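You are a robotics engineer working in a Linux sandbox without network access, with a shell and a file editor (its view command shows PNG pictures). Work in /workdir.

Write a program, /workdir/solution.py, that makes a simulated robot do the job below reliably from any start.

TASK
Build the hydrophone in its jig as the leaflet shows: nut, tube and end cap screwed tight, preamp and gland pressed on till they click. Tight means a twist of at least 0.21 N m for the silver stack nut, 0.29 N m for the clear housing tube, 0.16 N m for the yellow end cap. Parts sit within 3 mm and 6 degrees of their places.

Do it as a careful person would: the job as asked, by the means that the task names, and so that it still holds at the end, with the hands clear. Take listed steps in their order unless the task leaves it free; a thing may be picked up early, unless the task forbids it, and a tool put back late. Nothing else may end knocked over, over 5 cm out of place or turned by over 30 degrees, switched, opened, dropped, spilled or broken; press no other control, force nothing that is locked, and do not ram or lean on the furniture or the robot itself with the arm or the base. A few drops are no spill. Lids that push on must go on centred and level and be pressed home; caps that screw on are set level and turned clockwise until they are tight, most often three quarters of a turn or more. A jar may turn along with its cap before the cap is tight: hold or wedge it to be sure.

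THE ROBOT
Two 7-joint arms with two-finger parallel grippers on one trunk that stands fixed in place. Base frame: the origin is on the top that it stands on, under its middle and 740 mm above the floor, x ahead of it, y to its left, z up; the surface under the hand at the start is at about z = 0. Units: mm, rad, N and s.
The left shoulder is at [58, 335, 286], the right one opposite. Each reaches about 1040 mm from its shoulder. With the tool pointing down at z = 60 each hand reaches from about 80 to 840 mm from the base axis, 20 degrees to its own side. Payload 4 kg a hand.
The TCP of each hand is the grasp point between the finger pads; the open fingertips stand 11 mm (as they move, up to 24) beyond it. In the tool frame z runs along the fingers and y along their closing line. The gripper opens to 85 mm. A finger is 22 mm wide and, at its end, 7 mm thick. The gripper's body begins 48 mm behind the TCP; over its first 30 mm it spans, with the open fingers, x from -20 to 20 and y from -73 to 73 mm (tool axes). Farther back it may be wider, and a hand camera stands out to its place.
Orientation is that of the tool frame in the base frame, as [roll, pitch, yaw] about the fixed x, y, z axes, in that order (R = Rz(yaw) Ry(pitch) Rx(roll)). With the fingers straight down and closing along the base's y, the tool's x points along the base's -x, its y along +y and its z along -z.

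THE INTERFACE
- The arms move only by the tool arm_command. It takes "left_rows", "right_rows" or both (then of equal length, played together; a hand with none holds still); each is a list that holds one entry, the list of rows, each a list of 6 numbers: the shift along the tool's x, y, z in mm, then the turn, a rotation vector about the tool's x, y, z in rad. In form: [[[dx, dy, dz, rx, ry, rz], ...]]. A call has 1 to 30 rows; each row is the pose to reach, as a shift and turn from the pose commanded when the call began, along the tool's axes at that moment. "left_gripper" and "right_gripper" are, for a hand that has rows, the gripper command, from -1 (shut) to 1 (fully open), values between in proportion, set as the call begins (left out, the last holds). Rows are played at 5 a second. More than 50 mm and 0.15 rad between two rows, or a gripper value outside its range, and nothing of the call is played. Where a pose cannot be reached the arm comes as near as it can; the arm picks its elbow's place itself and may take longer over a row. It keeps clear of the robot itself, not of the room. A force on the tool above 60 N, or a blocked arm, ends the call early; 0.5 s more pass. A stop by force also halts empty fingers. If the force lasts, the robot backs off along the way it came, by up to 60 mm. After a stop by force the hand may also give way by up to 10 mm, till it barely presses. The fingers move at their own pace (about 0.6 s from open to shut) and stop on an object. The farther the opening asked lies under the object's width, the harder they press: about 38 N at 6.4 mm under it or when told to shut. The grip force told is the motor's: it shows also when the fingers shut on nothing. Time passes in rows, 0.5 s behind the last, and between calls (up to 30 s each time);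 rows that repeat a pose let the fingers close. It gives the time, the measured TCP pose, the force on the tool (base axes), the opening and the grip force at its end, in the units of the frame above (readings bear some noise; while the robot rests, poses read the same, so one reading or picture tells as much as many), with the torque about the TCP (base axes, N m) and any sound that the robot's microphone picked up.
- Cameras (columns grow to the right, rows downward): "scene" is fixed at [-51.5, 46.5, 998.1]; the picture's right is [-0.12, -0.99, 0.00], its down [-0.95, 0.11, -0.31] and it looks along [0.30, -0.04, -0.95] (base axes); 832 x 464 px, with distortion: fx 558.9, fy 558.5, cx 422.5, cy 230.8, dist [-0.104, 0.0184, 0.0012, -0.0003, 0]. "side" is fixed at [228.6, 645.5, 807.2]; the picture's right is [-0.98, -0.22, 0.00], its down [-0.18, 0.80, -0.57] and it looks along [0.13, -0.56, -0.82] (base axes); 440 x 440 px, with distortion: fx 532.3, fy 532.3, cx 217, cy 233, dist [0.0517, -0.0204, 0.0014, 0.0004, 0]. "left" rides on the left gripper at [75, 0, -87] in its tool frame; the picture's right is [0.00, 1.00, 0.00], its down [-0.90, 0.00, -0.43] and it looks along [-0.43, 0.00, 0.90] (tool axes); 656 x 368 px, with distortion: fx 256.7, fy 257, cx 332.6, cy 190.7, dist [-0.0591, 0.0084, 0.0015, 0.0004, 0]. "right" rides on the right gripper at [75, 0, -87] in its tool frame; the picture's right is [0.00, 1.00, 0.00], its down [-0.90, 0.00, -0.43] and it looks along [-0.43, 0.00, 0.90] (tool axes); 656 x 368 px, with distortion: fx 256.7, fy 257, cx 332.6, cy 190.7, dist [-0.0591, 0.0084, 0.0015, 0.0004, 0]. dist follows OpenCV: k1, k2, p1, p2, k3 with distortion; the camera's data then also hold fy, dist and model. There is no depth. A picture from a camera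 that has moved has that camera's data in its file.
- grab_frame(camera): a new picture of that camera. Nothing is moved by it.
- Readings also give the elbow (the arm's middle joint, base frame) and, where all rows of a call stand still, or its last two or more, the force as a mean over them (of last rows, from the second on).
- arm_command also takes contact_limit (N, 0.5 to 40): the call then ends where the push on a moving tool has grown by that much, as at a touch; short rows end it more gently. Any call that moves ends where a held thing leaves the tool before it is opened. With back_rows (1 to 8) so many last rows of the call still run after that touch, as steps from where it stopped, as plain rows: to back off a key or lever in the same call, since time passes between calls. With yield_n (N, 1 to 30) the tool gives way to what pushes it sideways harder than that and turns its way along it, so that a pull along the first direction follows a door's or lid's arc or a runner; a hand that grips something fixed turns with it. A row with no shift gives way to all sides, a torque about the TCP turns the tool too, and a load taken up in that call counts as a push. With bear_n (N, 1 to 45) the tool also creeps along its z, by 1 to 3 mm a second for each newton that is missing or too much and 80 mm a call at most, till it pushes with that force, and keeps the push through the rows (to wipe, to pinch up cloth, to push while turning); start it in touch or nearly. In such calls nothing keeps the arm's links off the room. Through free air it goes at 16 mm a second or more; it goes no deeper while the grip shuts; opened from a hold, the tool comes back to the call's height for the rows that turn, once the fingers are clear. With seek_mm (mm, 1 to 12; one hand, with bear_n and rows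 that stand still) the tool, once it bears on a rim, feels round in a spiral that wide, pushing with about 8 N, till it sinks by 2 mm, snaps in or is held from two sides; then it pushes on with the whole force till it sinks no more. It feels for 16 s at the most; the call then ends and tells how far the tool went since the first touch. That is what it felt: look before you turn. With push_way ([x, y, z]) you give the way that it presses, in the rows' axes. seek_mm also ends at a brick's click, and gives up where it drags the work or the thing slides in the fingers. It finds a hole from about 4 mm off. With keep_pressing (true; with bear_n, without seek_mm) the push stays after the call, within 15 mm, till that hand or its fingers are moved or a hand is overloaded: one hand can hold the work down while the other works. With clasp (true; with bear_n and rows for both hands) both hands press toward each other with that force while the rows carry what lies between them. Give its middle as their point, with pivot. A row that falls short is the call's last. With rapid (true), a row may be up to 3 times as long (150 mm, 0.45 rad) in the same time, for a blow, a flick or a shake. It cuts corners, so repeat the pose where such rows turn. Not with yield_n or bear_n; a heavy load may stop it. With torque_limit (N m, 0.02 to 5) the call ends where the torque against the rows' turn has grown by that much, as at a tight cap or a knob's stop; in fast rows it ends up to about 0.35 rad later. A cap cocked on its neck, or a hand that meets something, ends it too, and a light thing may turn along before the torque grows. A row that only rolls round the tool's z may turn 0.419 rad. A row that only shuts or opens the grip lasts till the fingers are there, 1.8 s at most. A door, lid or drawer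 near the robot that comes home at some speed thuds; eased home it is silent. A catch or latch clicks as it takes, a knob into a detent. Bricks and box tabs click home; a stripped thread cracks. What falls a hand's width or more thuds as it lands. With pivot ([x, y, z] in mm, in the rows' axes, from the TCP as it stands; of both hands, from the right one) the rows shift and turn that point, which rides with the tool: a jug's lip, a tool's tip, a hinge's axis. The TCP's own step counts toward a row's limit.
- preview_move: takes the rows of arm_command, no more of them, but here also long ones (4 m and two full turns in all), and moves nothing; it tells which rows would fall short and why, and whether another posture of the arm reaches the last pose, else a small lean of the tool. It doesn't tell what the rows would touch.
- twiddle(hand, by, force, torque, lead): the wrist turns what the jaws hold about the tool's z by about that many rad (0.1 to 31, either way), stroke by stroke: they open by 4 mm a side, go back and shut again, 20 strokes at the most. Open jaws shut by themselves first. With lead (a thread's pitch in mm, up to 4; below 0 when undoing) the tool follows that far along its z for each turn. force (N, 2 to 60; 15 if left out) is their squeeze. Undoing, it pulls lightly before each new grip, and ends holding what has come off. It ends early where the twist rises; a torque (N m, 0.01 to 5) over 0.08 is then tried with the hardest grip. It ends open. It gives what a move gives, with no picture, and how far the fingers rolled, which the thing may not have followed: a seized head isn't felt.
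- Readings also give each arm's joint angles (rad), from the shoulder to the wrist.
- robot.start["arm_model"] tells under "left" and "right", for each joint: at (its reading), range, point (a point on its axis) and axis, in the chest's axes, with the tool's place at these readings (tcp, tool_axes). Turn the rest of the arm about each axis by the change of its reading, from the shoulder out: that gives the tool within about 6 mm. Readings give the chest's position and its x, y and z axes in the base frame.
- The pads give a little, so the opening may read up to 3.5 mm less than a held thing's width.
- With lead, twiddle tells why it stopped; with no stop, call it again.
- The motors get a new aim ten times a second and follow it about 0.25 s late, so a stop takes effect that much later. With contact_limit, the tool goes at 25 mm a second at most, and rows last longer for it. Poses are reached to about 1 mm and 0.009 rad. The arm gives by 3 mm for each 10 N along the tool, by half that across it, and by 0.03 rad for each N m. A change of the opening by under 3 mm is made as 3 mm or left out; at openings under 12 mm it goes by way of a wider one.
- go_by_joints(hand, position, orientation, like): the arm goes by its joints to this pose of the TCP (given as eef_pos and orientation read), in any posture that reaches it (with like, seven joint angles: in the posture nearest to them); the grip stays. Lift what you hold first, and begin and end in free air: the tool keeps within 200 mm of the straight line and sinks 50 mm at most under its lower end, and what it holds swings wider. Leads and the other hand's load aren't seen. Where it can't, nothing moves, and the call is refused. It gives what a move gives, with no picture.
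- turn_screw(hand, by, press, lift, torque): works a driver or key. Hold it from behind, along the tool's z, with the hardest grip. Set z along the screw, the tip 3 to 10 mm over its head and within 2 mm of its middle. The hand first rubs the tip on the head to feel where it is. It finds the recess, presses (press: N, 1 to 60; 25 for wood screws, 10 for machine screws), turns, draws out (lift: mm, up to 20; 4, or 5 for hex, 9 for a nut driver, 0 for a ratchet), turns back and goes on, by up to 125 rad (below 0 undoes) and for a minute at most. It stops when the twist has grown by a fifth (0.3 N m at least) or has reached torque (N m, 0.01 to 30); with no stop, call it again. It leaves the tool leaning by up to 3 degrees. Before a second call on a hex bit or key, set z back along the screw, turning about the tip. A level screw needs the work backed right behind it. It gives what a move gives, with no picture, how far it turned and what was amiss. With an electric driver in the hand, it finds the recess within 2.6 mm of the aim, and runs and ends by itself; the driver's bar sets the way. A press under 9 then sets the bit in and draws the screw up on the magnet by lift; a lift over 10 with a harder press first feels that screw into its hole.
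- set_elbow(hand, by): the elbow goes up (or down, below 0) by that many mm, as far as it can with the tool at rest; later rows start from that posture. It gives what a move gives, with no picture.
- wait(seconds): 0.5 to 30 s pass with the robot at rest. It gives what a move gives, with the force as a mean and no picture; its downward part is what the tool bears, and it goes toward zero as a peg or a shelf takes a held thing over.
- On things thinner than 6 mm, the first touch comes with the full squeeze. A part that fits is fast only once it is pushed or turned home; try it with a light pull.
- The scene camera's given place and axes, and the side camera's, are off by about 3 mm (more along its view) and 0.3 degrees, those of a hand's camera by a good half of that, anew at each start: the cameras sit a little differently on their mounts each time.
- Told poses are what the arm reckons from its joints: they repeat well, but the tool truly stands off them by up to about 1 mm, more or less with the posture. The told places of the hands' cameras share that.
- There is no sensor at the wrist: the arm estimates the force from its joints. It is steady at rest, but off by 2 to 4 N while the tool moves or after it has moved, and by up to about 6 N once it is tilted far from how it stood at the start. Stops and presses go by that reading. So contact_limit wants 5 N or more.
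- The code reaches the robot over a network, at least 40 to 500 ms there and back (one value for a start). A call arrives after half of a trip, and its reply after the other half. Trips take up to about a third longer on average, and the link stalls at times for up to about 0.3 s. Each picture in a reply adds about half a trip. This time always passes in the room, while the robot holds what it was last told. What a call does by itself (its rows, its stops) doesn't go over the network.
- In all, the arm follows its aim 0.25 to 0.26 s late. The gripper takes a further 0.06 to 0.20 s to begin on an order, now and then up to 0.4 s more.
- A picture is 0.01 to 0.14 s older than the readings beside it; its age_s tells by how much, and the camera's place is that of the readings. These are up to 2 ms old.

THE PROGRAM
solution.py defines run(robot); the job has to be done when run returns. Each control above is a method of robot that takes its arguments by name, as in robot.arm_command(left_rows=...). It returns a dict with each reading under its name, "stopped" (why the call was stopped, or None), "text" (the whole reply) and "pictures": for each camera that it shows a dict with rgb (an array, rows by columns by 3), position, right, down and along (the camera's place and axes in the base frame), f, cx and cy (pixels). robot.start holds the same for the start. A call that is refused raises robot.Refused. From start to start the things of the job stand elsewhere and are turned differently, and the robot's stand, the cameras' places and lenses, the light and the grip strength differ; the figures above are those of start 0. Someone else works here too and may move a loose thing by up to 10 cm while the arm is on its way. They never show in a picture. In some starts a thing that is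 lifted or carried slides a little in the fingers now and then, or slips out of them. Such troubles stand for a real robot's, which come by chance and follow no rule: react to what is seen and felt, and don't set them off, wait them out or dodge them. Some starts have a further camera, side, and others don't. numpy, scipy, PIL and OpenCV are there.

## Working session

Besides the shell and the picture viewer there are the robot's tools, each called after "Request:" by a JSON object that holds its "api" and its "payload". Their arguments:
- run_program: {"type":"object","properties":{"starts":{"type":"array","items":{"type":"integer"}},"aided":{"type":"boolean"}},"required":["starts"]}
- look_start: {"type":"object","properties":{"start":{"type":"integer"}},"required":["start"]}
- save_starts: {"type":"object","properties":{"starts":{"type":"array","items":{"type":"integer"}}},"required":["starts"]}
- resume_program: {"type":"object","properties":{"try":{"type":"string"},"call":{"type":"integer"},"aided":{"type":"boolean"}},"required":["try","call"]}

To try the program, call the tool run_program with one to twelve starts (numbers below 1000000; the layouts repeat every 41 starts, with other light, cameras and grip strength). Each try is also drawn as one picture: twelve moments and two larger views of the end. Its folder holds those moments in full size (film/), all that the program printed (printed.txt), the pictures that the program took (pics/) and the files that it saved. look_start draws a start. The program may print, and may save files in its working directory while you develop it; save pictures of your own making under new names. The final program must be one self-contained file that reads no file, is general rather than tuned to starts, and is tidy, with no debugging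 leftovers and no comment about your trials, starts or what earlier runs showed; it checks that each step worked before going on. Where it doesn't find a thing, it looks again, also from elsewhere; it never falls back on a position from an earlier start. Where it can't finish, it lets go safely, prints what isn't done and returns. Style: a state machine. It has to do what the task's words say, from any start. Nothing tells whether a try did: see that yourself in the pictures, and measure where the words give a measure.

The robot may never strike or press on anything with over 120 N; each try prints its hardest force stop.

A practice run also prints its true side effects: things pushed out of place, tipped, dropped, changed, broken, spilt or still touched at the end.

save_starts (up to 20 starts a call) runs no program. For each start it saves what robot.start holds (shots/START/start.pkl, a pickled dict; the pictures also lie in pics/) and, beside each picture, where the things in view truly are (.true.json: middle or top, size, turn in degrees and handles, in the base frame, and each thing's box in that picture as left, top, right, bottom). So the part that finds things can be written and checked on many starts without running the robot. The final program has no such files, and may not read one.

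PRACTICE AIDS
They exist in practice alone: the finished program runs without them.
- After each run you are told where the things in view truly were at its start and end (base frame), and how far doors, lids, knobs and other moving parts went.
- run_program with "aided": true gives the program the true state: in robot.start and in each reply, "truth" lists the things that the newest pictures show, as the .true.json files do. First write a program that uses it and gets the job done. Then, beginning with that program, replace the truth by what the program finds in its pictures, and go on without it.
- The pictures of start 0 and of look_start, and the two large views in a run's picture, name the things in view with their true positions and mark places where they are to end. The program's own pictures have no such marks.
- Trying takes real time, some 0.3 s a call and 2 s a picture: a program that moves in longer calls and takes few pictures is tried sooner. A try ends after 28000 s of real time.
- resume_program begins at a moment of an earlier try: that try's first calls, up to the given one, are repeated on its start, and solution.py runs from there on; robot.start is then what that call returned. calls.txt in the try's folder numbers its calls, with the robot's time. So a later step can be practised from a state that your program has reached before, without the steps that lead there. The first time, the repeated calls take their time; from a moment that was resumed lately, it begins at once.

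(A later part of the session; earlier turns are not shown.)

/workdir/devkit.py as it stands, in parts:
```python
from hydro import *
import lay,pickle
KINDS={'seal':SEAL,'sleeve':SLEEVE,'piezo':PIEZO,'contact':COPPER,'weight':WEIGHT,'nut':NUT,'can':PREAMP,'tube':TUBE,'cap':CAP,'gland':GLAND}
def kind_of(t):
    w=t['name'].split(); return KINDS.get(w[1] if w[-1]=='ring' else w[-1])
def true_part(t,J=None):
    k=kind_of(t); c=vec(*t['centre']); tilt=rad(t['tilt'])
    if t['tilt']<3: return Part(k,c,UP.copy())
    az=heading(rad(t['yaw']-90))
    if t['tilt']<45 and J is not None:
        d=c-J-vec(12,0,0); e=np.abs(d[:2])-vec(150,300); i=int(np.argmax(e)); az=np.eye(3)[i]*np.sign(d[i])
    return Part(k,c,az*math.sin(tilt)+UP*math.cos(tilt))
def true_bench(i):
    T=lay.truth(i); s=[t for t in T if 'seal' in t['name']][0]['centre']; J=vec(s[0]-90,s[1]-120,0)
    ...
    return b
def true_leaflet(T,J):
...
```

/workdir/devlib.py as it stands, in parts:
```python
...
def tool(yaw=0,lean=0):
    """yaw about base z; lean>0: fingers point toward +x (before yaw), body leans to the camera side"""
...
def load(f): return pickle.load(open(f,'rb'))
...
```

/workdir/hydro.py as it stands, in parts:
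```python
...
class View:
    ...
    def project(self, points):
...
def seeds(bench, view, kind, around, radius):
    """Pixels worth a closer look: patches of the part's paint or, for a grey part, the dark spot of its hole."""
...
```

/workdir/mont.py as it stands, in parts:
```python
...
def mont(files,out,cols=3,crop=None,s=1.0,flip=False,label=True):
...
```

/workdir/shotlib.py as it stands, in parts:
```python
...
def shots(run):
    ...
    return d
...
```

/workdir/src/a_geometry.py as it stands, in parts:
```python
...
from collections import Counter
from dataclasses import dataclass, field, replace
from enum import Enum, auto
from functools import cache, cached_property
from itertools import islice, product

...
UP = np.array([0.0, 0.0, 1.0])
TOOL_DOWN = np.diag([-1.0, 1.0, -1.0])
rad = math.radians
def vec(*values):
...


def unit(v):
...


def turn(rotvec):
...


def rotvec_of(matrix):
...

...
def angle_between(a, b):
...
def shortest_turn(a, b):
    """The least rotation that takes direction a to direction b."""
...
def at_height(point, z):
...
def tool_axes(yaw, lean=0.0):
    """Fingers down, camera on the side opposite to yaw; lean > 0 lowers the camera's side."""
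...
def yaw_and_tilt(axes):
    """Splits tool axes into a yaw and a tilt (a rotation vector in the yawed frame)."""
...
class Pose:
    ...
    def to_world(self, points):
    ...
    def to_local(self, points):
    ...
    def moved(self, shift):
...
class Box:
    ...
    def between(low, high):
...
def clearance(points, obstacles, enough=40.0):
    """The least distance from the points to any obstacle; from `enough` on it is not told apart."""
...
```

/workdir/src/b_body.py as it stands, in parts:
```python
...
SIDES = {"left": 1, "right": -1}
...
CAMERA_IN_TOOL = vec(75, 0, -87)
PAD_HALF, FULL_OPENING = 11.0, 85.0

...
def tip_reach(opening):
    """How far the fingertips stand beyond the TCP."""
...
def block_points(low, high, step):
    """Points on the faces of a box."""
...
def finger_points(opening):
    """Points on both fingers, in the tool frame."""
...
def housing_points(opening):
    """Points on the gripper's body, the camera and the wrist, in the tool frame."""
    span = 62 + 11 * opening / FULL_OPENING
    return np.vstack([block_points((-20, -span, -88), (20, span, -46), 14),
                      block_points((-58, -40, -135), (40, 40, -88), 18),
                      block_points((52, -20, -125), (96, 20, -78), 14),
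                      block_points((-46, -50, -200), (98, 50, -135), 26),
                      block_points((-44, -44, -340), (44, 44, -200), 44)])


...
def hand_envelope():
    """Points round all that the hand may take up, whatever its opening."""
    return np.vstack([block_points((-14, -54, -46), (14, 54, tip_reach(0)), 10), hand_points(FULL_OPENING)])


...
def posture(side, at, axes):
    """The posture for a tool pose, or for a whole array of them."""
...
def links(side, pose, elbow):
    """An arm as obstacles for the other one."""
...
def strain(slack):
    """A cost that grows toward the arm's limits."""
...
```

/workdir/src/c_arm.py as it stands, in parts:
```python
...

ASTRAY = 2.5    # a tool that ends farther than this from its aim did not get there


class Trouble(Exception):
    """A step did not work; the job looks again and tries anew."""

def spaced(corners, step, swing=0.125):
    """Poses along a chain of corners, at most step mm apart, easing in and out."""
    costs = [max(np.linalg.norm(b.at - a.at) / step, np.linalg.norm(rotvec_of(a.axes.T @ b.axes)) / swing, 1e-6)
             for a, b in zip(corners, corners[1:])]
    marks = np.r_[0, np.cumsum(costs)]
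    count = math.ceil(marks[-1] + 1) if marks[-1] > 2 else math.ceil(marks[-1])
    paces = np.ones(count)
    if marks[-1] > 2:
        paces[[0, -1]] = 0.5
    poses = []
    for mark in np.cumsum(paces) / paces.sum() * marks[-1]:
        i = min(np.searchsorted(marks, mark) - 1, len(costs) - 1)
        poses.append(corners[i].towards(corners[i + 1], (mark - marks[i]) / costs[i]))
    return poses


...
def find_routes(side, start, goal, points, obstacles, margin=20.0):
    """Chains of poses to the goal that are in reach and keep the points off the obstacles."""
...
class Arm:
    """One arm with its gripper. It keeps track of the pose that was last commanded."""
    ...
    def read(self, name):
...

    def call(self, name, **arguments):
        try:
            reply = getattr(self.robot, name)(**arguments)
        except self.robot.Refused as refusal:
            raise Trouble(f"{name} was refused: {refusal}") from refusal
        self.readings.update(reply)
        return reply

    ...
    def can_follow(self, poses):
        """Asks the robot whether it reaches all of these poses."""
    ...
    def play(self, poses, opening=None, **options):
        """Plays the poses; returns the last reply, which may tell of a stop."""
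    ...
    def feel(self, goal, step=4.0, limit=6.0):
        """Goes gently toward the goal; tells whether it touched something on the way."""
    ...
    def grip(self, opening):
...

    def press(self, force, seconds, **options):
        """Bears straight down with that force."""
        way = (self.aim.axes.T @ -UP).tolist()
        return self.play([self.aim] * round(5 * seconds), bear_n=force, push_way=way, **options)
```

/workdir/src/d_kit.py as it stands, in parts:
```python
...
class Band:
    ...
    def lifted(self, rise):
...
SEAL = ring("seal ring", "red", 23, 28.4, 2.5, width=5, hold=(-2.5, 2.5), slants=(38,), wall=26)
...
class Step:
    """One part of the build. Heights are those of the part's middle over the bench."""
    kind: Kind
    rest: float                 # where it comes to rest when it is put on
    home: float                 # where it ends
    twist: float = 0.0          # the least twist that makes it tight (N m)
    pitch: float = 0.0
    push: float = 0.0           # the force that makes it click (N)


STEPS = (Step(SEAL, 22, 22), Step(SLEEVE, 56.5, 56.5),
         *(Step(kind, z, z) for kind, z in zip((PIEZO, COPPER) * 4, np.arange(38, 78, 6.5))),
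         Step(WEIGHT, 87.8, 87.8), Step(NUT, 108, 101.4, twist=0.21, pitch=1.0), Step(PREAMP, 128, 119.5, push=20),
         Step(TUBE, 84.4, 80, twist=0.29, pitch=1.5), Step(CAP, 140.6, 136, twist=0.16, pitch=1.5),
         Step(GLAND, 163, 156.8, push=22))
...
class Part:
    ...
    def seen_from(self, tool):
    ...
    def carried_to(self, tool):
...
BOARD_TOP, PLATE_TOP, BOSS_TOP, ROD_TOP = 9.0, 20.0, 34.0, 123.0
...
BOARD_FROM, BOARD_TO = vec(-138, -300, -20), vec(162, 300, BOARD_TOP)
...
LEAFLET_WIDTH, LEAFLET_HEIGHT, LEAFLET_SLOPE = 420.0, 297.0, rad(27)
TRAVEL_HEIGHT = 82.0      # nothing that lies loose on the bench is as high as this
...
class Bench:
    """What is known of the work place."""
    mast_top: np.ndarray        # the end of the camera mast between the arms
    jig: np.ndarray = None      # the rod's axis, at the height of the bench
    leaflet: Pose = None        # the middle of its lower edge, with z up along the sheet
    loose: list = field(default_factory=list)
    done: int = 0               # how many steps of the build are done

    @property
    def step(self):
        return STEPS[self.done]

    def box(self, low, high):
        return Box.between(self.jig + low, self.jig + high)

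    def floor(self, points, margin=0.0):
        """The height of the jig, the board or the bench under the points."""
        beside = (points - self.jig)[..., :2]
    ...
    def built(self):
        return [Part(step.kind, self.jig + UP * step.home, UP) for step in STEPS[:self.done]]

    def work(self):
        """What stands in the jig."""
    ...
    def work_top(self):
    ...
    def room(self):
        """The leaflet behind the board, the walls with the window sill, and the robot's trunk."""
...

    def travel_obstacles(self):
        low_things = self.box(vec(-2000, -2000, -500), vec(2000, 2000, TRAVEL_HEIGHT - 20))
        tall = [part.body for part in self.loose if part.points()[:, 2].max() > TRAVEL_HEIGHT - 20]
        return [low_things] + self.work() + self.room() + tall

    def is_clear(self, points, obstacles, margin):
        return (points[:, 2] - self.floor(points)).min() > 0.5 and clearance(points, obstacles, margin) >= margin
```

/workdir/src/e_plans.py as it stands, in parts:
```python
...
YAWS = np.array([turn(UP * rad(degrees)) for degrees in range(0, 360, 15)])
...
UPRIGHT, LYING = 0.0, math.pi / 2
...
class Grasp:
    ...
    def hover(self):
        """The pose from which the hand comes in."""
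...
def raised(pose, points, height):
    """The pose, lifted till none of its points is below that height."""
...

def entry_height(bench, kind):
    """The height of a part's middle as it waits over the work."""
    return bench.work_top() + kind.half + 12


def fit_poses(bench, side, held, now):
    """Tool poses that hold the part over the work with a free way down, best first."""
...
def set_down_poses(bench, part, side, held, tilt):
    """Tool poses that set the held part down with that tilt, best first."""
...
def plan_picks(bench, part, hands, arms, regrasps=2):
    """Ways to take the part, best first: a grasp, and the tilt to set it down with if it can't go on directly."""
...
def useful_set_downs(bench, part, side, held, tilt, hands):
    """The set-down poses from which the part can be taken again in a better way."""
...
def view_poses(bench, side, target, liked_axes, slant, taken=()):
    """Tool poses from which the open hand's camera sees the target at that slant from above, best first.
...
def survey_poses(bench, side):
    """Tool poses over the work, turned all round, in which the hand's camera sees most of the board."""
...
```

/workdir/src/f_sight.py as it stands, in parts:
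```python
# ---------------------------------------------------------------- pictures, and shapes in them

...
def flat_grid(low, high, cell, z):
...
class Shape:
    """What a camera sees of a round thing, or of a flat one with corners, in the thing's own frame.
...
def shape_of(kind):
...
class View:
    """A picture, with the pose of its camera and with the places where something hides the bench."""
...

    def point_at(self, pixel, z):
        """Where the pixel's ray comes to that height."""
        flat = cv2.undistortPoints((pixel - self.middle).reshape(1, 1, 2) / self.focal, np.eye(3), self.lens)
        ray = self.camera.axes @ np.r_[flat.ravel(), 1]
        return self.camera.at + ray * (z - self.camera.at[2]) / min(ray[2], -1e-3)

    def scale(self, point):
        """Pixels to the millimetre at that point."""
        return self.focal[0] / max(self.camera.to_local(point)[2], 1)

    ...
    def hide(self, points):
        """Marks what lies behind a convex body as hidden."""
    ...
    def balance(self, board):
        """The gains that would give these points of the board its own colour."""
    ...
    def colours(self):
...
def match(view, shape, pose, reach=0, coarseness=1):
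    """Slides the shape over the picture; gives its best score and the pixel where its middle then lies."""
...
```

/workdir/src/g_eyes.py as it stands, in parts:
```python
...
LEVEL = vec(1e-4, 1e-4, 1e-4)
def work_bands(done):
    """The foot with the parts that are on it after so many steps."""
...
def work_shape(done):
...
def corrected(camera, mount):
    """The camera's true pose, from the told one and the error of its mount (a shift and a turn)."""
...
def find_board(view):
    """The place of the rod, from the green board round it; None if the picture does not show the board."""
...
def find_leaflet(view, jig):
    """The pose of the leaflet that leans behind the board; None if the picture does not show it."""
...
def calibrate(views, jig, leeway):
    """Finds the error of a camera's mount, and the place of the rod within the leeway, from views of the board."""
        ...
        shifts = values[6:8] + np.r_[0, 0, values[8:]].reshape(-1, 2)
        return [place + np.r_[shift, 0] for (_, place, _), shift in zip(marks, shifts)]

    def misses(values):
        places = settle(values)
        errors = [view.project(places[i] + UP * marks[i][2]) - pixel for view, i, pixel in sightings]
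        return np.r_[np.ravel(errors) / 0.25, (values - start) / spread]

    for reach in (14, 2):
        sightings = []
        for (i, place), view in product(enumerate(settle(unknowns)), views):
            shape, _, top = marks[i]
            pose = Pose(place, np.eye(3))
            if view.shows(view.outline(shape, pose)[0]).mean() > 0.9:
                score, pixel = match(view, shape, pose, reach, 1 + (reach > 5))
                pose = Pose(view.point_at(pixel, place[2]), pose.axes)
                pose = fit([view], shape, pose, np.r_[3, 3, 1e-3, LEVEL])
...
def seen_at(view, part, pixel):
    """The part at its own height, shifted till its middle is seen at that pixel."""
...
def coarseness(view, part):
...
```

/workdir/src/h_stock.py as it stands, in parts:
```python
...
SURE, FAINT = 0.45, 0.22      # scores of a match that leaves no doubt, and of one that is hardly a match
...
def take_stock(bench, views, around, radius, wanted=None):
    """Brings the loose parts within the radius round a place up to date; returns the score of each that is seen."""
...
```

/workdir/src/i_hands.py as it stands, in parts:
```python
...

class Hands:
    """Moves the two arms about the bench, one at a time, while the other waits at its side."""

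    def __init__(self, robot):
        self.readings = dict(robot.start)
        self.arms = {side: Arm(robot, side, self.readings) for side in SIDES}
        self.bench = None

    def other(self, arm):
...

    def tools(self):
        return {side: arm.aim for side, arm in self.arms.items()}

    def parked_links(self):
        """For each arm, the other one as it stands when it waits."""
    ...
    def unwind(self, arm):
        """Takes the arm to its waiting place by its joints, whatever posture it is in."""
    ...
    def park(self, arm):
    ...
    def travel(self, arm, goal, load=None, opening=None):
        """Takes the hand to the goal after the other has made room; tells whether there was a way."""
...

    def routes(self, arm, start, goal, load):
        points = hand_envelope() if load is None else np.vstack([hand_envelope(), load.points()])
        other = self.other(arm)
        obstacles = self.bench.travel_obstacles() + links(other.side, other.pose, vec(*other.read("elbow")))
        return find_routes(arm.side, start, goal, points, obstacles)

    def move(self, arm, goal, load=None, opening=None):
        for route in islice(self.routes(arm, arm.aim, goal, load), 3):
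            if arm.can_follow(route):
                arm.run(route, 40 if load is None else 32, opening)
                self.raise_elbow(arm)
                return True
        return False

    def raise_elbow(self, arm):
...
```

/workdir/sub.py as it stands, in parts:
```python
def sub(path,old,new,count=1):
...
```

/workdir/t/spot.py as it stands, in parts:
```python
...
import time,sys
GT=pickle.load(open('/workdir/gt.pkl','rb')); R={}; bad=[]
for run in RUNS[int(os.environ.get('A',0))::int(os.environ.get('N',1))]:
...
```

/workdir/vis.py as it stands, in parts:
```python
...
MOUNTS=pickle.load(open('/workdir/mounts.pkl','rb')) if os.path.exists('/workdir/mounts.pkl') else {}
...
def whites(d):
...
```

```bash
cd /workdir && export OMP_NUM_THREADS=1; cat >> src/h_stock.py <<'E'
def find_again(view, part):
    """Where a part that was fitted before lies in a new picture; None if it is not there any more."""
    shape = shape_of(part.kind)
    _, pixel = match(view, shape, part.pose, 4 * view.scale(part.at), coarseness(view, part))
    spread = vec(3, 3, 0.1, 1e-3, 1e-3, 0.03)
    pose = fit([view], shape, seen_at(view, part, pixel).pose, spread, part.pose)
    found = Part(part.kind, pose.at, pose.axes[:, 2])
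    same = np.linalg.norm(found.at - part.at) < 4 and angle_between(found.axis, part.axis) < rad(5)
    return found if same and match(view, shape, pose)[0] > FAINT else None


def find_held(view, tool, held):
    """How the part really sits between the pads, where it may have slid or swung."""
    shape, pads, options = shape_of(held.kind), UP * (tip_reach(held.kind.width) - 6), []
    for swing in (0, 12, -12, 25, -25, 40, -40):
        swung = turn(vec(0, rad(swing), 0))
        guess = Part(held.kind, pads + swung @ (held.at - pads), swung @ held.axis).carried_to(tool)
        rough = coarseness(view, guess)
        _, pixel = match(view, shape, guess.pose, 8 * view.scale(guess.at), rough)
        start = Pose(view.camera.at + view.ray(pixel) * np.linalg.norm(guess.at - view.camera.at), guess.pose.axes)
        pose = fit([view], shape, start, vec(1, 0.4, 2, 0.01, 0.06, 0.01), guess.pose, tool.axes,
                   reaches=(2 * rough + 1, rough + 2, 3, 2, 2, 1.5))
        options.append((match(view, shape, pose)[0] - abs(swing) / 400, Part(held.kind, pose.at, pose.axes[:, 2])))
        if options[0][0] > SURE:
            break
    score, part = max(options, key=lambda option: option[0])
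    return part.seen_from(tool) if score > FAINT else None


def find_rod(view, done, rod):
    """The axis of the work as this picture shows it, from where it was seen before."""
    return fit([view], work_shape(done), Pose(rod, np.eye(3)), np.r_[0.7, 0.7, 0.2, LEVEL]).at * vec(1, 1, 0)


def find_on_work(view, done, rod):
    """The part of the present step as it sits on the work; None if it is not there."""
    step = STEPS[done]
    shape = Shape(step.kind.bands, screens=tuple(band.lifted(-step.home) for band in work_bands(done)))
    heights = np.arange(step.home - 2, max(step.rest + 8, ROD_TOP + step.kind.half + 2), 1.5)
    poses = [Pose(rod + UP * z, np.eye(3)) for z in heights]
    pose = max(poses, key=lambda p: match(view, shape, p, 2, 2)[0])
    pose = fit([view], shape, pose, vec(0.4, 0.4, 3, 0.03, 0.03, 1e-4), reaches=(4, 3, 2, 1.5))
    return Part(step.kind, pose.at, pose.axes[:, 2]) if match(view, shape, pose)[0] > FAINT else None


class Eyes:
    """The cameras, with what has been learnt of their mounts and colours."""

    def __init__(self, robot, arms, bench):
        self.robot, self.arms, self.bench = robot, arms, bench
        self.fixed = sorted(set(robot.start["pictures"]) - set(SIDES))
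        self.mounts, self.whites = {}, {}

    def grab(self, camera):
        """A new picture, with the robot's own body marked as hiding things."""
        picture = self.robot.grab_frame(camera=camera)["pictures"][camera]
        told = Pose(vec(*picture["position"]), np.column_stack([picture[way] for way in ("right", "down", "along")]))
        pose = corrected(told, self.mounts.get(camera, np.zeros(6)))
        if camera not in self.whites and self.bench.jig is not None:
            board = self.bench.jig + flat_grid(BOARD_FROM, BOARD_TO, 10, BOARD_TOP).reshape(-1, 3)
            self.whites[camera] = View(picture, pose, 1).balance(board)
        view = View(picture, pose, self.whites.get(camera, 1))
        for arm in self.arms.values():
            if arm.side == camera:
                for finger in np.split(finger_points(round(arm.width)), 2):
                    view.hide(arm.pose.to_world(finger))
            else:
                for link in arm.links():
                    view.hide(link.points(40))
        return view

    def of_bench(self, view):
        """The picture with all but the loose parts' places marked as hidden."""
        view.hide(self.bench.leaflet.to_world(block_points((0, -LEAFLET_WIDTH / 2, 0),
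                                                           (1, LEAFLET_WIDTH / 2, LEAFLET_HEIGHT + 10), 40)))
        for body in self.bench.work():
            view.hide(body.points())
        return view

    def find_bench(self):
        """Finds the board and the leaflet with the first camera that shows both; returns that camera."""
        for camera in self.fixed + list(SIDES):
            self.bench.jig = find_board(self.grab(camera))
            if self.bench.jig is not None:
                self.bench.leaflet = find_leaflet(self.grab(camera), self.bench.jig)
                if self.bench.leaflet is not None:
                    return camera
        raise Trouble("the board with its leaflet is not to be seen")


E
python - <<'E'
from sub import *
between('f_sight.py','    def point_at(','    def scale(','''    def ray(self, pixel):
        flat = cv2.undistortPoints((pixel - self.middle).reshape(1, 1, 2) / self.focal, np.eye(3), self.lens)
        return unit(self.camera.axes @ np.r_[flat.ravel(), 1])

    def point_at(self, pixel, z):
        """Where the pixel's ray comes to that height."""
        ray = self.ray(pixel)
        return self.camera.at + ray * (z - self.camera.at[2]) / min(ray[2], -1e-3)

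''')
sub('g_eyes.py','for reach in (14, 2):','for reach in (24, 2):')
sub('c_arm.py','''    def call(self, name''','''    def links(self):
        return links(self.side, self.pose, vec(*self.read("elbow")))

    def call(self, name''')
between('c_arm.py','    def press(self',None,'''    def press(self, force, seconds, **options):
        """Bears straight down with that force, then eases off; returns what the robot told of it."""
        way = self.aim.axes.T @ -UP
        reply = self.play([self.aim] * round(5 * seconds), bear_n=force, push_way=way.tolist(), **options)
        rest = self.pose
        self.aim = rest.moved(rest.axes @ (GIVE * way) * force * (not reply["stopped"]))
        self.play([rest] * 2)
        return reply["text"]


''')
sub('c_arm.py','''did not get there
''','''did not get there
GIVE = vec(0.15, 0.15, 0.3)     # how far the arm gives along the tool's axes (mm/N)
''')
sub('i_hands.py','''    def __init__(self, robot):
        self.readings = dict(robot.start)
        self.arms = {side: Arm(robot, side, self.readings) for side in SIDES}
        self.bench = None
''','''    def __init__(self, robot, bench):
        readings = dict(robot.start)
        self.arms = {side: Arm(robot, side, readings) for side in SIDES}
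        self.bench = bench
''')
between('i_hands.py','    def routes(','    def move(','''    def routes(self, arm, start, goal, load):
        obstacles = self.bench.travel_obstacles() + self.other(arm).links()
        return find_routes(arm.side, start, goal, loaded_hand(load), obstacles)

    def rise(self, arm, load=None, step=25.0):
        """Goes straight up till the hand and its load are over all that stands near."""
        points, obstacles = arm.aim.to_world(loaded_hand(load)), self.bench.tall_things()
        lift = max(TRAVEL_HEIGHT - points[:, 2].min(), 0)
        while clearance(points + UP * lift, obstacles) < 12:
            lift += 4
        if lift > 3:
            arm.run([arm.aim.moved(UP * lift)], step)

''')
sub('i_hands.py','''class Hands:''','''def loaded_hand(load):
    """Points round the hand and the part that it holds, if any, in the tool frame."""
    return hand_envelope() if load is None else np.vstack([hand_envelope(), load.points()])


class Hands:''')
between('d_kit.py','    def travel_obstacles','    def is_clear','''    def tall_things(self):
        return self.work() + [part.body for part in self.loose if part.points()[:, 2].max() > TRAVEL_HEIGHT - 20]

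    def travel_obstacles(self):
        low_things = self.box(vec(-2000, -2000, -500), vec(2000, 2000, TRAVEL_HEIGHT - 20))
        return [low_things] + self.tall_things() + self.room()

''')
sub('d_kit.py','''are done

    @property''','''are done
    put_on: bool = False        # the part of the present step has been let go on the work

    @property''')
sub('d_kit.py','''        return [Part(step.kind, self.jig + UP * step.home, UP) for step in STEPS[:self.done]]
''','''        newest = [Part(self.step.kind, self.jig + UP * self.step.rest, UP)] if self.put_on else []
        return [Part(step.kind, self.jig + UP * step.home, UP) for step in STEPS[:self.done]] + newest
''')
sub('d_kit.py','Step(SEAL, 22, 22)','Step(SEAL, 41, 22.5)')
sub('d_kit.py','# where it comes to rest when it is put on','# how far down the hand can put it')
E
cat > src/j_job.py <<'E'
# ---------------------------------------------------------------- the job

TWIST_MARGIN = 1.65       # screwed parts are tightened to this many times their least twist
SEATED = 2.0              # a part within this distance of its height is home
MOST_TROUBLES = 12        # in one step of the build


class State(Enum):
    SURVEY = auto()       # find the board, check the cameras, find the parts
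    CHOOSE = auto()       # choose the next part and the hand for it
    SEARCH = auto()       # look all over the bench for a part that is missing
    LOOK = auto()         # look at the part from close by
    PICK = auto()         # take it
    STAGE = auto()        # set it down again, to take it in a better way
    FIT = auto()          # put it on the work
    SCREW = auto()        # turn it till it is tight
    PRESS = auto()        # press it till it clicks
    CHECK = auto()        # see that it sits in its place
    RECOVER = auto()      # get clear after a trouble
    LEAVE = auto()        # let go and take the hands away
    END = auto()


class Job:
    """The state machine: each state is a method that returns the next state."""

    def __init__(self, robot):
        self.bench = Bench(vec(*robot.start["pictures"]["scene"]["position"]))
        self.hands = Hands(robot, self.bench)
        self.eyes = Eyes(robot, self.hands.arms, self.bench)
        self.rods = {}                      # the work's axis as each hand sees it
        self.arm = self.hands.arms["left"]
        self.held = None                    # the part in that arm's hand, in the tool frame
        self.begin_step()

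    def begin_step(self):
        self.part = None                    # the part of this step, where it was last known to be
        self.liked_axes = None              # how the hand will probably take it
        self.tilt = None                    # the tilt to set it down with, if it can't go on directly
        self.height = None                  # how high it sits on the work
        self.fast = False                   # it has been screwed tight or pressed home
        self.viewpoints, self.tried, self.troubles = [], [], 0

    def run(self):
        state = State.SURVEY
        while state is not State.END:
            try:
                state = getattr(self, state.name.lower())()
            except Trouble as trouble:
                print(f"{state.name}: {trouble}")
                self.troubles += 1
                giving_up = State.END if state is State.LEAVE else State.LEAVE
                state = State.RECOVER if self.troubles < MOST_TROUBLES and state is not State.LEAVE else giving_up
        left = [step.kind.name for step in STEPS[self.bench.done:]]
        print(f"Not done: {', '.join(left)}." if left else "The hydrophone is built.")

    def survey(self):
        bench, eyes = self.bench, self.eyes
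        for arm in self.hands.arms.values():
            self.hands.unwind(arm)
        camera = eyes.find_bench()
        overview = eyes.grab(camera)
        for self.arm in self.hands.arms.values():
            side = self.arm.side
            views = [eyes.grab(side) for pose in survey_poses(bench, side) if self.hands.travel(self.arm, pose)]
            eyes.mounts[side], rod = calibrate(views, bench.jig, 20)
            if not self.rods:
                bench.jig = rod
                if camera in eyes.fixed:
                    eyes.mounts[camera], _ = calibrate([overview], rod, 0.3)
                bench.leaflet = find_leaflet(overview, rod) or bench.leaflet
                take_stock(bench, [eyes.of_bench(overview)], rod, math.inf)
            take_stock(bench, [eyes.of_bench(view) for view in views[1:-1]], rod, math.inf)
            self.rods[side] = rod
        return State.CHOOSE

    def picks(self, part):
        """Ways to take the part; those like one that has been tried come last."""
        def tried(grasp):
            return any(np.linalg.norm(pose.at - grasp.pose.at) < 12
                       and np.linalg.norm(rotvec_of(pose.axes.T @ grasp.pose.axes)) < rad(25) for pose in self.tried)

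        for again in (False, True)[:1 + bool(self.tried)]:
            for grasp, tilt in plan_picks(self.bench, part, self.hands.tools(), self.hands.parked_links()):
                if tried(grasp) == again:
                    yield grasp, tilt

    def choose(self):
        if self.bench.done == len(STEPS):
            return State.LEAVE
        parts = [part for part in self.bench.loose if part.kind is self.bench.step.kind]
        if not parts:
            return State.SEARCH
        parts.sort(key=lambda part: np.linalg.norm(part.at - self.bench.jig))
        grasp, self.part = next(((grasp, part) for part in parts for grasp, _ in self.picks(part)), (None, parts[0]))
        self.arm = self.hands.arms[grasp.side] if grasp else self.hands.nearest(self.part.at)
        self.liked_axes = grasp.pose.axes if grasp else self.arm.aim.axes
        return State.LOOK

    def view(self, target, liked_axes, slant):
        """A picture of the target by the hand's camera, from a side that has not been tried."""
        for pose in islice(view_poses(self.bench, self.arm.side, target, liked_axes, slant, self.viewpoints[-3:]), 12):
            if self.hands.travel(self.arm, pose, opening=FULL_OPENING):
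                self.viewpoints.append(pose.to_world(CAMERA_IN_TOOL))
                return self.eyes.grab(self.arm.side)
        raise Trouble(f"the {self.arm.side} hand finds no place to look from")

    def search(self):
        bench, kind = self.bench, self.bench.step.kind

        def shows_it(view):
            take_stock(bench, [self.eyes.of_bench(view)], bench.jig, math.inf, kind)
            return any(part.kind is kind for part in bench.loose)

        for arm in self.hands.arms.values():
            self.hands.park(arm)
        if any(shows_it(self.eyes.grab(camera)) for camera in self.eyes.fixed):
            return State.CHOOSE
        places = bench.jig + flat_grid((-200, -440), (201, 441), 200, 0).reshape(-1, 3)
        for place in sorted(places, key=lambda p: np.linalg.norm(p - (self.part.at if self.part else bench.jig))):
            self.arm = self.hands.nearest(place)
            with suppress(Trouble):
                if shows_it(self.view(place + UP * 100, self.arm.aim.axes, rad(10))):
                    return State.CHOOSE
        raise Trouble(f"the {kind.name} is nowhere to be seen")

    def look(self):
        kind, place = self.part.kind, self.part.at
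        views = [self.eyes.of_bench(self.view(place, self.liked_axes, rad(22))) for _ in range(2)]
        scores = take_stock(self.bench, views, place, 135, kind)
        parts = [part for part in scores if part.kind is kind]
        if not parts:
            raise Trouble(f"the {kind.name} is not where it was seen")
        self.part = min(parts, key=lambda part: np.linalg.norm(part.at - place))
        return State.PICK if np.linalg.norm(self.part.at - place) < 40 else State.CHOOSE

    def pick(self):
        kind = self.part.kind
        for grasp, self.tilt in islice(self.picks(self.part), 12):
            self.arm = arm = self.hands.arms[grasp.side]
            if self.hands.travel(arm, grasp.hover) and arm.can_follow(spaced([arm.aim, grasp.pose], 20)):
                break
        else:
            raise Trouble(f"no hand gets at the {kind.name}")
        found = find_again(self.eyes.of_bench(self.eyes.grab(arm.side)), grasp.pinch.part)
        if found is None:
            raise Trouble(f"the {kind.name} has moved")
        self.tried.append(grasp.pose)
        shift = (found.at - grasp.pinch.part.at) * vec(1, 1, 0)
        goal = grasp.pose.moved(shift)
        arm.run([grasp.hover.moved(shift)], opening=grasp.pinch.opening)
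        if arm.feel(goal, 5):
            if np.linalg.norm(arm.pose.at - goal.at) > 3:
                raise Trouble(f"the hand met something on its way to the {kind.name}")
            arm.run([arm.aim.moved(UP * 0.7)])
        miss = arm.pose.to_local(goal.at) * vec(1, 0, 1)
        arm.grip(0)
        if not is_gripped(arm.width, grasp.pinch.width):
            arm.grip(grasp.pinch.opening)
            raise Trouble(f"the fingers did not get the {kind.name}")
        self.held, self.grip_width = replace(grasp.held, at=grasp.held.at + miss), arm.width
        self.bench.loose.remove(self.part)
        self.hands.rise(arm, self.held, 16)
        return State.FIT if self.tilt is None else State.STAGE

    def carry(self, poses):
        """Takes the held part to the first of the poses that there is a way to, and sees how it sits in the hand."""
        pose = next((pose for pose in islice(poses, 6) if self.hands.travel(self.arm, pose, self.held)), None)
        if pose is None:
            raise Trouble(f"there is no way on with the {self.held.kind.name}")
        return pose

    def see_held(self):
        """Looks how the part sits in the hand; returns the picture, with the part marked as hiding things."""
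        view = self.eyes.grab(self.arm.side)
        held = find_held(view, self.arm.pose, self.held) if is_gripped(self.arm.width, self.grip_width) else None
        if held is None:
            raise Trouble(f"the {self.held.kind.name} is not in the hand as it was taken")
        self.held = held
        view.hide(held.carried_to(self.arm.pose).points())
        return view

    def let_go(self):
        self.part = self.held.carried_to(self.arm.pose)
        self.held = None
        self.arm.grip(self.grip_width + self.part.kind.opening - self.part.kind.width)

    def stage(self):
        bench, arm, kind = self.bench, self.arm, self.held.kind
        request = bench, self.part, arm.side, self.held, self.tilt
        poses = chain(useful_set_downs(*request, self.hands.tools()), set_down_poses(*request))
        pose = self.carry(raised(pose, loaded_hand(self.held), TRAVEL_HEIGHT) for pose in poses)
        planned = self.held.carried_to(pose)
        with suppress(Trouble):
            self.see_held()
        arm.run([holding(self.held, pose.axes, planned.at, planned.axis)])
        drop = self.held.carried_to(arm.aim).points()[:, 2].min() - bench.floor(planned.at)
        if not arm.feel(arm.aim.moved(-UP * (drop - 10)), 5):
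            arm.feel(arm.aim.moved(-UP * 15), 2)
        if self.held.carried_to(arm.pose).points()[:, 2].min() - bench.floor(planned.at) > 6:
            bench.loose.append(Part(kind, at_height(planned.at, kind.half), UP))
            raise Trouble(f"the {kind.name} met something on its way down")
        self.let_go()
        bench.loose.append(self.part)
        self.hands.rise(arm)
        return State.CHOOSE

    def fit(self):
        bench, arm, step = self.bench, self.arm, self.bench.step
        self.carry(fit_poses(bench, arm.side, self.held, arm.aim))
        for _ in range(3):
            view = self.see_held()
            slant = math.degrees(angle_between(self.held.axis, -UP))
            if min(abs(slant - allowed) for allowed in step.kind.slants) > 10:
                raise Trouble(f"the {step.kind.name} has swung in the fingers")
            rod = find_rod(view, bench.done, self.rods[arm.side])
            entry = holding(self.held, arm.aim.axes, rod + UP * entry_height(bench, step.kind), UP)
            correction = np.linalg.norm(entry.at - arm.aim.at)
            arm.run([entry])
            if correction < 4:
                break
        self.lower()
        if step.push:
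            self.fast = clicks(arm.press(step.push, 2))
        self.height = self.held.carried_to(arm.pose).at[2]
        self.let_go()
        bench.put_on = True
        if step.twist:
            return State.SCREW
        self.hands.rise(arm)
        return State.CHECK

    def lower(self):
        """Feels the held part down onto the work; where it catches on a rim, it feels round for the way on."""
        arm, step = self.arm, self.bench.step

        def height():
            return self.held.carried_to(arm.pose).at[2]

        lowest = step.rest - 4
        if step.kind.slants == (0,):
            lowest = max(lowest, height() - arm.pose.at[2] + ROD_TOP - PALM + 4)
        for _ in range(4):
            if not arm.feel(arm.aim.moved(UP * (lowest - height())), 2) or height() < step.rest + 3:
                return
            if step.kind.wall:
                break
            arm.press(7, 1, seek_mm=3)
            if height() < max(lowest, step.rest) + 3:
                return
        raise Trouble(f"the {step.kind.name} does not go on")

    def over_work(self, height):
        """The hand upright on the work's axis at that height, turned as it is but away from the wrist's stops."""
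        roll = self.arm.read("joint angles")[6]
        yaw = yaw_and_tilt(self.arm.aim.axes)[0] + SIDES[self.arm.side] * (roll - np.clip(roll, -2, 2))
        return Pose(self.rods[self.arm.side] + UP * height, tool_axes(yaw))

    def come_over_work(self, opening):
        """Brings the upright hand over the work, unless it is there."""
        arm = self.arm
        if np.linalg.norm((arm.aim.at - self.bench.jig)[:2]) > 10 or arm.aim.axes[2, 2] > -0.95:
            poses = upright_poses(arm.side, self.bench.jig + UP * (self.bench.work_top() + 45), arm.aim)
            if not any(self.hands.travel(arm, pose, opening=opening) for pose in poses[:6]):
                raise Trouble("the hand finds no way to the work")

    def screw(self):
        arm, step, kind = self.arm, self.bench.step, self.bench.step.kind
        self.come_over_work(kind.opening)
        to_go = (self.height - step.home + 4) / step.pitch * 2 * math.pi
        while not self.fast:
            if to_go < 0:
                raise Trouble(f"the {kind.name} does not get tight")
            arm.run([self.over_work(self.height + kind.hold[0] + tip_reach(kind.width))], 10, kind.opening)
            self.hands.raise_elbow(arm)
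            reply = arm.call("twiddle", hand=arm.side, by=8, force=15, lead=step.pitch, torque=TWIST_MARGIN * step.twist)
            arm.aim = arm.pose
            rolled = reply["fingers rolled"]
            to_go -= max(rolled, 1)
            self.height = max(self.height - rolled * step.pitch / (2 * math.pi), step.home)
            self.fast = "torque asked for" in (reply["stopped"] or "") and rolled < 1.5
        arm.run([self.over_work(arm.aim.at[2])], 10, kind.opening)
        self.hands.rise(arm)
        return State.CHECK

    def press(self):
        """Presses the part home with the tips of the shut fingers."""
        arm, step = self.arm, self.bench.step
        self.come_over_work(0)
        top = self.height + step.kind.half + tip_reach(0)
        arm.run([self.over_work(top + 12)], 10, 0)
        if not arm.feel(arm.aim.moved(-UP * 18), 2):
            raise Trouble(f"the {step.kind.name} is not felt on the work")
        arm.press(1.4 * step.push, 3)
        self.fast = True
        self.hands.rise(arm)
        return State.CHECK

    def check(self):
        bench, step = self.bench, self.bench.step
        views = (self.view(bench.jig + UP * step.home, self.arm.aim.axes, rad(42)) for _ in range(3))
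        part = next(filter(None, (find_on_work(view, bench.done, self.rods[self.arm.side]) for view in views)), None)
        if part is None:
            bench.put_on = self.fast = False
            raise Trouble(f"the {step.kind.name} is not on the work")
        self.height = part.at[2]
        home = abs(self.height - step.home) < SEATED and part.tilt < rad(5)
        if home and (self.fast or not (step.twist or step.push)):
            bench.done, bench.put_on = bench.done + 1, False
            self.begin_step()
            return State.CHOOSE
        self.fast = False
        self.troubles += 1
        if self.troubles < MOST_TROUBLES and (step.twist or step.push):
            return State.SCREW if step.twist else State.PRESS
        raise Trouble(f"the {step.kind.name} sits {self.height - step.home:.1f} mm high")

    def recover(self):
        arm = self.arm
        arm.aim = arm.pose
        if len(self.rods) < len(SIDES):
            self.rods = {}
            return State.SURVEY
        if self.held:
            arm.grip(0)
            if not is_gripped(arm.width, self.grip_width):
                self.part, self.held = self.held.carried_to(arm.pose), None
                self.bench.put_on = np.linalg.norm((self.part.at - self.bench.jig)[:2]) < 30
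        self.hands.rise(arm, self.held)
        if self.held:
            upright = self.held.kind.stands and abs(self.held.carried_to(arm.pose).axis[2]) > 0.7
            self.tilt = UPRIGHT if upright else LYING
            return State.STAGE
        return State.CHECK if self.bench.put_on else State.CHOOSE

    def leave(self):
        if self.held:
            with suppress(Trouble):
                self.recover()
                self.stage()
        if self.bench.leaflet is not None:
            self.hands.rise(self.arm, self.held)
            for arm in (self.arm, self.hands.other(self.arm)):
                self.hands.park(arm)
        return State.END


def run(robot):
    Job(robot).run()
E
python - <<'E'
from sub import *
sub('a_geometry.py','from dataclasses','from contextlib import suppress\nfrom dataclasses')
sub('a_geometry.py','import islice, product','import chain, islice, product')
sub('b_body.py','PAD_HALF, FULL_OPENING = 11.0, 85.0','PAD_HALF, PALM, FULL_OPENING = 11.0, 46.0, 85.0')
sub('b_body.py','(20, span, -46), 14)','(20, span, -PALM), 14)')
sub('b_body.py','(-14, -54, -46)','(-14, -54, -PALM)')
sub('c_arm.py','''def spaced(''','''def is_gripped(width, expected):
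    """Whether fingers that have shut to this width hold a thing of the expected one."""
    return max(expected - 5, 2.5) < width < expected + 4


def clicks(text):
    return "snap" in text or "click" in text


def spaced(''')
sub('e_plans.py','''def entry_height(''','''def holding(held, axes, at, axis):
    """The tool pose, turned least from those axes, that holds the part at that place with its axis that way."""
    axes = shortest_turn(axes @ held.axis, axis) @ axes
    return Pose(at - axes @ held.at, axes)


def upright_poses(side, at, now):
    """Poses at that place with the fingers down, the easiest first."""
    axes = YAWS @ TOOL_DOWN
    costs = strain(posture(side, at, axes).slack) + 0.1 * np.linalg.norm(rotvec_of(now.axes.T @ axes), axis=1)
    return [Pose(at, axes[i]) for i in np.argsort(costs)]


def entry_height(''')
sub('i_hands.py','''    def tools(self):''','''    def nearest(self, place):
        return self.arms["left" if place[1] > 0 else "right"]

    def tools(self):''')
E
./build.sh && cat > t/survey.py <<'E'
from vis import *
import time,types
GT=pickle.load(open('/workdir/gt.pkl','rb'))
class FakeArm(Arm):
    def __init__(s,side,rd): s.side,s.readings=side,rd
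for run in RUNS[int(os.environ.get('A',0))::int(os.environ.get('N',1))]:
    d=shots(run); S=d['shots']; rd={}; cur=[None]
    robot=types.SimpleNamespace(start={'pictures':{'scene':0}},grab_frame=lambda camera:{'pictures':{camera:cur[0]['pic']}})
    b=Bench(vec(0,0,900)); E=Eyes(robot,{s:FakeArm(s,rd) for s in SIDES},b)
    def grab(s): cur[0]=s; rd.update(s['rd']); return E.grab(s['cam'])
    t0=time.time(); grab(S[0]); E.find_bench(); ov=grab(S[0]); out=[]
    def report(tag,scores,S_):
        T={}
        for s in S_:
            for t in s['truth']:
                if kind_of(t): T[t['name'],tuple(np.round(vec(*t['centre'])/8))]=true_part(t,d['J'])
        bad=[]
        for p in b.loose:
            c=[q for q in T.values() if q.kind is p.kind]; q=min(c,key=lambda q:np.linalg.norm(q.at-p.at)) if c else None
            e=np.linalg.norm(q.at-p.at) if q else 999; a=abs(math.degrees(p.tilt-q.tilt)) if q else 0
            if p.kind.either_way: a=min(a,abs(180-math.degrees(p.tilt+q.tilt))) if q else 0
            if e>6 or a>15: bad.append(f'{p.kind.name[:6]}({scores.get(p,0):.2f}) e{e:.0f} a{a:.0f}')
        miss=Counter(st.kind.name[:6] for st in STEPS)-Counter(p.kind.name[:6] for p in b.loose)
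        out.append(f'{tag}[{time.time()-t0:.0f}s] '+' '.join(bad)+(' MISS '+','.join(miss.elements()) if miss else ''))
    for side in SIDES:
        C=[s for s in S if s['cam']==side and s['tag'].startswith('cal')]; V=[grab(s) for s in C]
        E.mounts[side],rod=calibrate(V,b.jig,20)
        if side=='left':
            b.jig=rod; E.mounts['scene'],_=calibrate([ov],rod,.3); b.leaflet=find_leaflet(ov,rod)
            report('S',take_stock(b,[E.of_bench(ov)],rod,math.inf),S[:3])
        report(side[0].upper(),take_stock(b,[E.of_bench(v) for v in V[1:-1]],rod,math.inf),S[:3]+C)
    print(run[9:],' | '.join(out),flush=True)
E
(A=0 N=2 python - < t/survey.py > /tmp/s0.txt 2>&1 & A=1 N=2 python - < t/survey.py > /tmp/s1.txt 2>&1; wait; cat /tmp/s0.txt /tmp/s1.txt)
```

```text
0 S[9s] contac(0.72) e9 a0 contac(0.71) e9 a0 stack (0.66) e5 a18 piezo (0.44) e3 a22 piezo (0.43) e6 a19 preamp(0.31) e7 a150 MISS end ca,cable  | L[22s] cable (0.24) e592 a1 preamp(0.12) e7 a150 MISS end ca | R[34s] preamp(0.00) e7 a150 contac(0.65) e11 a0 cable (0.26) e588 a1 MISS end ca
13 S[10s] contac(0.73) e9 a0 tail w(0.70) e10 a0 piezo (0.57) e8 a0 preamp(0.38) e1 a180 piezo (0.33) e346 a81 cable (0.28) e10 a90 | L[23s] piezo (0.00) e346 a81 cable (0.27) e306 a0 | R[34s] cable (0.00) e306 a0 piezo (0.48) e831 a22
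42 S[8s] contac(0.73) e9 a0 contac(0.73) e9 a0 piezo (0.65) e9 a0 seal r(0.55) e10 a0 preamp(0.40) e2 a180 cable (0.23) e12 a90 | L[17s] cable (0.00) e12 a90 | R[24s] cable (0.10) e12 a90
44 S[8s] contac(0.72) e9 a0 contac(0.70) e9 a0 seal r(0.59) e9 a0 piezo (0.56) e8 a0 sleeve(0.30) e10 a0 MISS cable  | L[17s] sleeve(0.00) e10 a0 piezo (0.51) e841 a21 preamp(0.32) e4 a180 cable (0.24) e335 a0 | R[29s] piezo (0.00) e841 a21 preamp(0.00) e4 a180 cable (0.27) e567 a0
46 S[10s] contac(0.71) e9 a0 contac(0.70) e9 a0 stack (0.66) e5 a21 seal r(0.57) e9 a0 preamp(0.49) e10 a0 piezo (0.35) e447 a88 piezo (0.34) e350 a88 MISS housin,cable  | L[32s] piezo (0.00) e447 a88 cable (0.27) e644 a1 MISS housin | R[44s] piezo (0.00) e447 a88 cable (0.00) e644 a1 MISS housin
49 S[11s] contac(0.72) e9 a0 stack (0.43) e484 a88 preamp(0.35) e2 a180 MISS piezo  | L[18s] stack (0.34) e935 a90 | R[34s] stack (0.00) e935 a90 cable (0.29) e745 a0
51 S[12s] contac(0.60) e10 a0 end ca(0.55) e7 a2 contac(0.54) e10 a0 contac(0.53) e10 a0 piezo (0.37) e465 a87 MISS piezo ,piezo ,piezo ,cable  | L[30s] piezo (0.00) e465 a87 cable (0.30) e601 a0 | R[47s] piezo (0.00) e465 a87 cable (0.00) e601 a0
53 S[10s] piezo (0.66) e8 a0 contac(0.63) e9 a0 contac(0.62) e9 a0 contac(0.59) e9 a0 seal r(0.52) e9 a0 preamp(0.34) e3 a180 cable (0.31) e596 a90 stack (0.25) e566 a85 | L[22s] cable (0.00) e596 a90 stack (0.00) e566 a85 | R[44s] cable (0.27) e580 a0
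7 S[10s] contac(0.79) e9 a0 piezo (0.71) e9 a0 contac(0.71) e9 a0 seal r(0.51) e9 a0 stack (0.32) e266 a86 preamp(0.26) e2 a180 MISS cable  | L[29s] preamp(0.00) e2 a180 cable (0.28) e574 a0 | R[41s] preamp(0.00) e2 a180 cable (0.27) e494 a0
17 S[9s] piezo (0.64) e9 a0 sleeve(0.57) e5 a15 piezo (0.56) e9 a0 preamp(0.23) e2 a180 MISS contac,contac,cable  | L[27s] sleeve(0.00) e5 a15 cable (0.27) e800 a0 | R[45s] sleeve(0.42) e7 a3 cable (0.26) e731 a1
43 S[7s] preamp(0.35) e3 a180 piezo (0.35) e394 a89 piezo (0.32) e341 a89 MISS cable  | L[20s] piezo (0.00) e394 a89 cable (0.26) e531 a0 | R[29s] piezo (0.00) e394 a89 cable (0.26) e767 a0
45 S[10s] piezo (0.29) e373 a88 preamp(0.29) e2 a180 piezo (0.28) e341 a89 piezo (0.26) e351 a89 piezo (0.26) e346 a89 MISS contac,contac,contac,cable  | L[34s] piezo (0.00) e373 a88 piezo (0.00) e351 a89 piezo (0.00) e346 a89 cable (0.30) e544 a0 | R[55s] piezo (0.00) e373 a88 piezo (0.00) e351 a89 cable (0.23) e587 a1
47 S[11s] stack (0.40) e740 a85 housin(0.26) e553 a7 MISS piezo ,piezo ,piezo ,piezo ,contac,contac,contac,preamp,cable  | L[23s] stack (0.00) e740 a85 housin(0.00) e553 a7 sleeve(0.50) e40 a90 MISS cable  | R[43s] stack (0.00) e740 a85 housin(0.00) e553 a7 sleeve(0.50) e42 a88 piezo (0.47) e483 a33 piezo (0.47) e462 a33 cable (0.33) e490 a0
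50 S[9s] contac(0.77) e9 a0 stack (0.66) e5 a19 piezo (0.37) e411 a83 piezo (0.32) e397 a83 MISS cable  | L[25s] piezo (0.00) e411 a83 piezo (0.00) e397 a83 MISS cable  | R[46s] piezo (0.00) e411 a83 contac(0.59) e10 a0 cable (0.25) e631 a1
52 S[12s] tail w(0.52) e8 a29 preamp(0.43) e1 a180 piezo (0.36) e354 a82 piezo (0.35) e338 a82 piezo (0.35) e338 a82 piezo (0.34) e346 a82 MISS sleeve,cable  | L[24s] piezo (0.00) e354 a82 piezo (0.00) e346 a82 cable (0.30) e637 a0 tail w(0.28) e891 a5 | R[35s] tail w(0.00) e891 a5 piezo (0.41) e395 a23 cable (0.29) e512 a0
54 S[11s] piezo (0.27) e361 a81 MISS piezo ,piezo ,piezo ,contac,contac,contac,cable  | L[24s] piezo (0.00) e361 a81 piezo (0.47) e830 a21 piezo (0.47) e841 a21 cable (0.35) e332 a0 | R[32s] piezo (0.00) e361 a81 piezo (0.00) e830 a21 cable (0.00) e332 a0
```

```bash
cd /workdir && export OMP_NUM_THREADS=1; cat > t/rig.py <<'E'
from vis import *
import time,types
class FakeArm(Arm):
    def __init__(s,side,rd): s.side,s.readings=side,rd
def rig(run):
    d=shots(run); S=d['shots']; rd={}; cur=[None]
    robot=types.SimpleNamespace(start={'pictures':{'scene':0}},grab_frame=lambda camera:{'pictures':{camera:cur[0]['pic']}})
    b=Bench(vec(*S[0]['pic']['position'])); E=Eyes(robot,{s:FakeArm(s,rd) for s in SIDES},b)
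    def grab(s): cur[0]=s; rd.update(s['rd']); return E.grab(s['cam'])
    grab(S[0]); E.find_bench(); b.jig=MOUNTS[run,'left'][1]
    for side in SIDES: E.mounts[side]=MOUNTS[run,side][0]
    ov=grab(S[0]); E.mounts['scene'],_=calibrate([ov],b.jig,.3); b.leaflet=find_leaflet(ov,b.jig)
    grab(S[4]); grab([s for s in S if s['tag']=='cal1'][-1])
    return d,b,E,grab
def shade(v):
    return np.ascontiguousarray((np.clip(v.rgb,0,255)*(0.4+0.6*v.clear[...,None])).astype(np.uint8)[:,:,::-1])
E
cp t/rig.py rig.py; python - <<'E'
from rig import *
ims=[]
for run in ('025_start47','025_start54'):
    d,b,E,grab=rig(run)
    for s in [d['shots'][0]]+[s for s in d['shots'] if s['tag'] in('cal1','cal2','cal3','cal4') and s['cam']=='right'][1:3]:
        v=E.of_bench(grab(s)); im=shade(v)
        for k,c in ((GLAND,(255,0,255)),(PIEZO,(255,255,0)),(COPPER,(0,0,255)),(NUT,(0,255,0))):
            for q in seeds(b,v,k,b.jig,math.inf): cv2.circle(im,tuple(v.project(q).astype(int)),5,c,1)
        ims.append(im)
mont([ims[i] for i in (0,3,1,4,2,5)],'v/a.png',cols=2)
E
```

```text
(no output)
```

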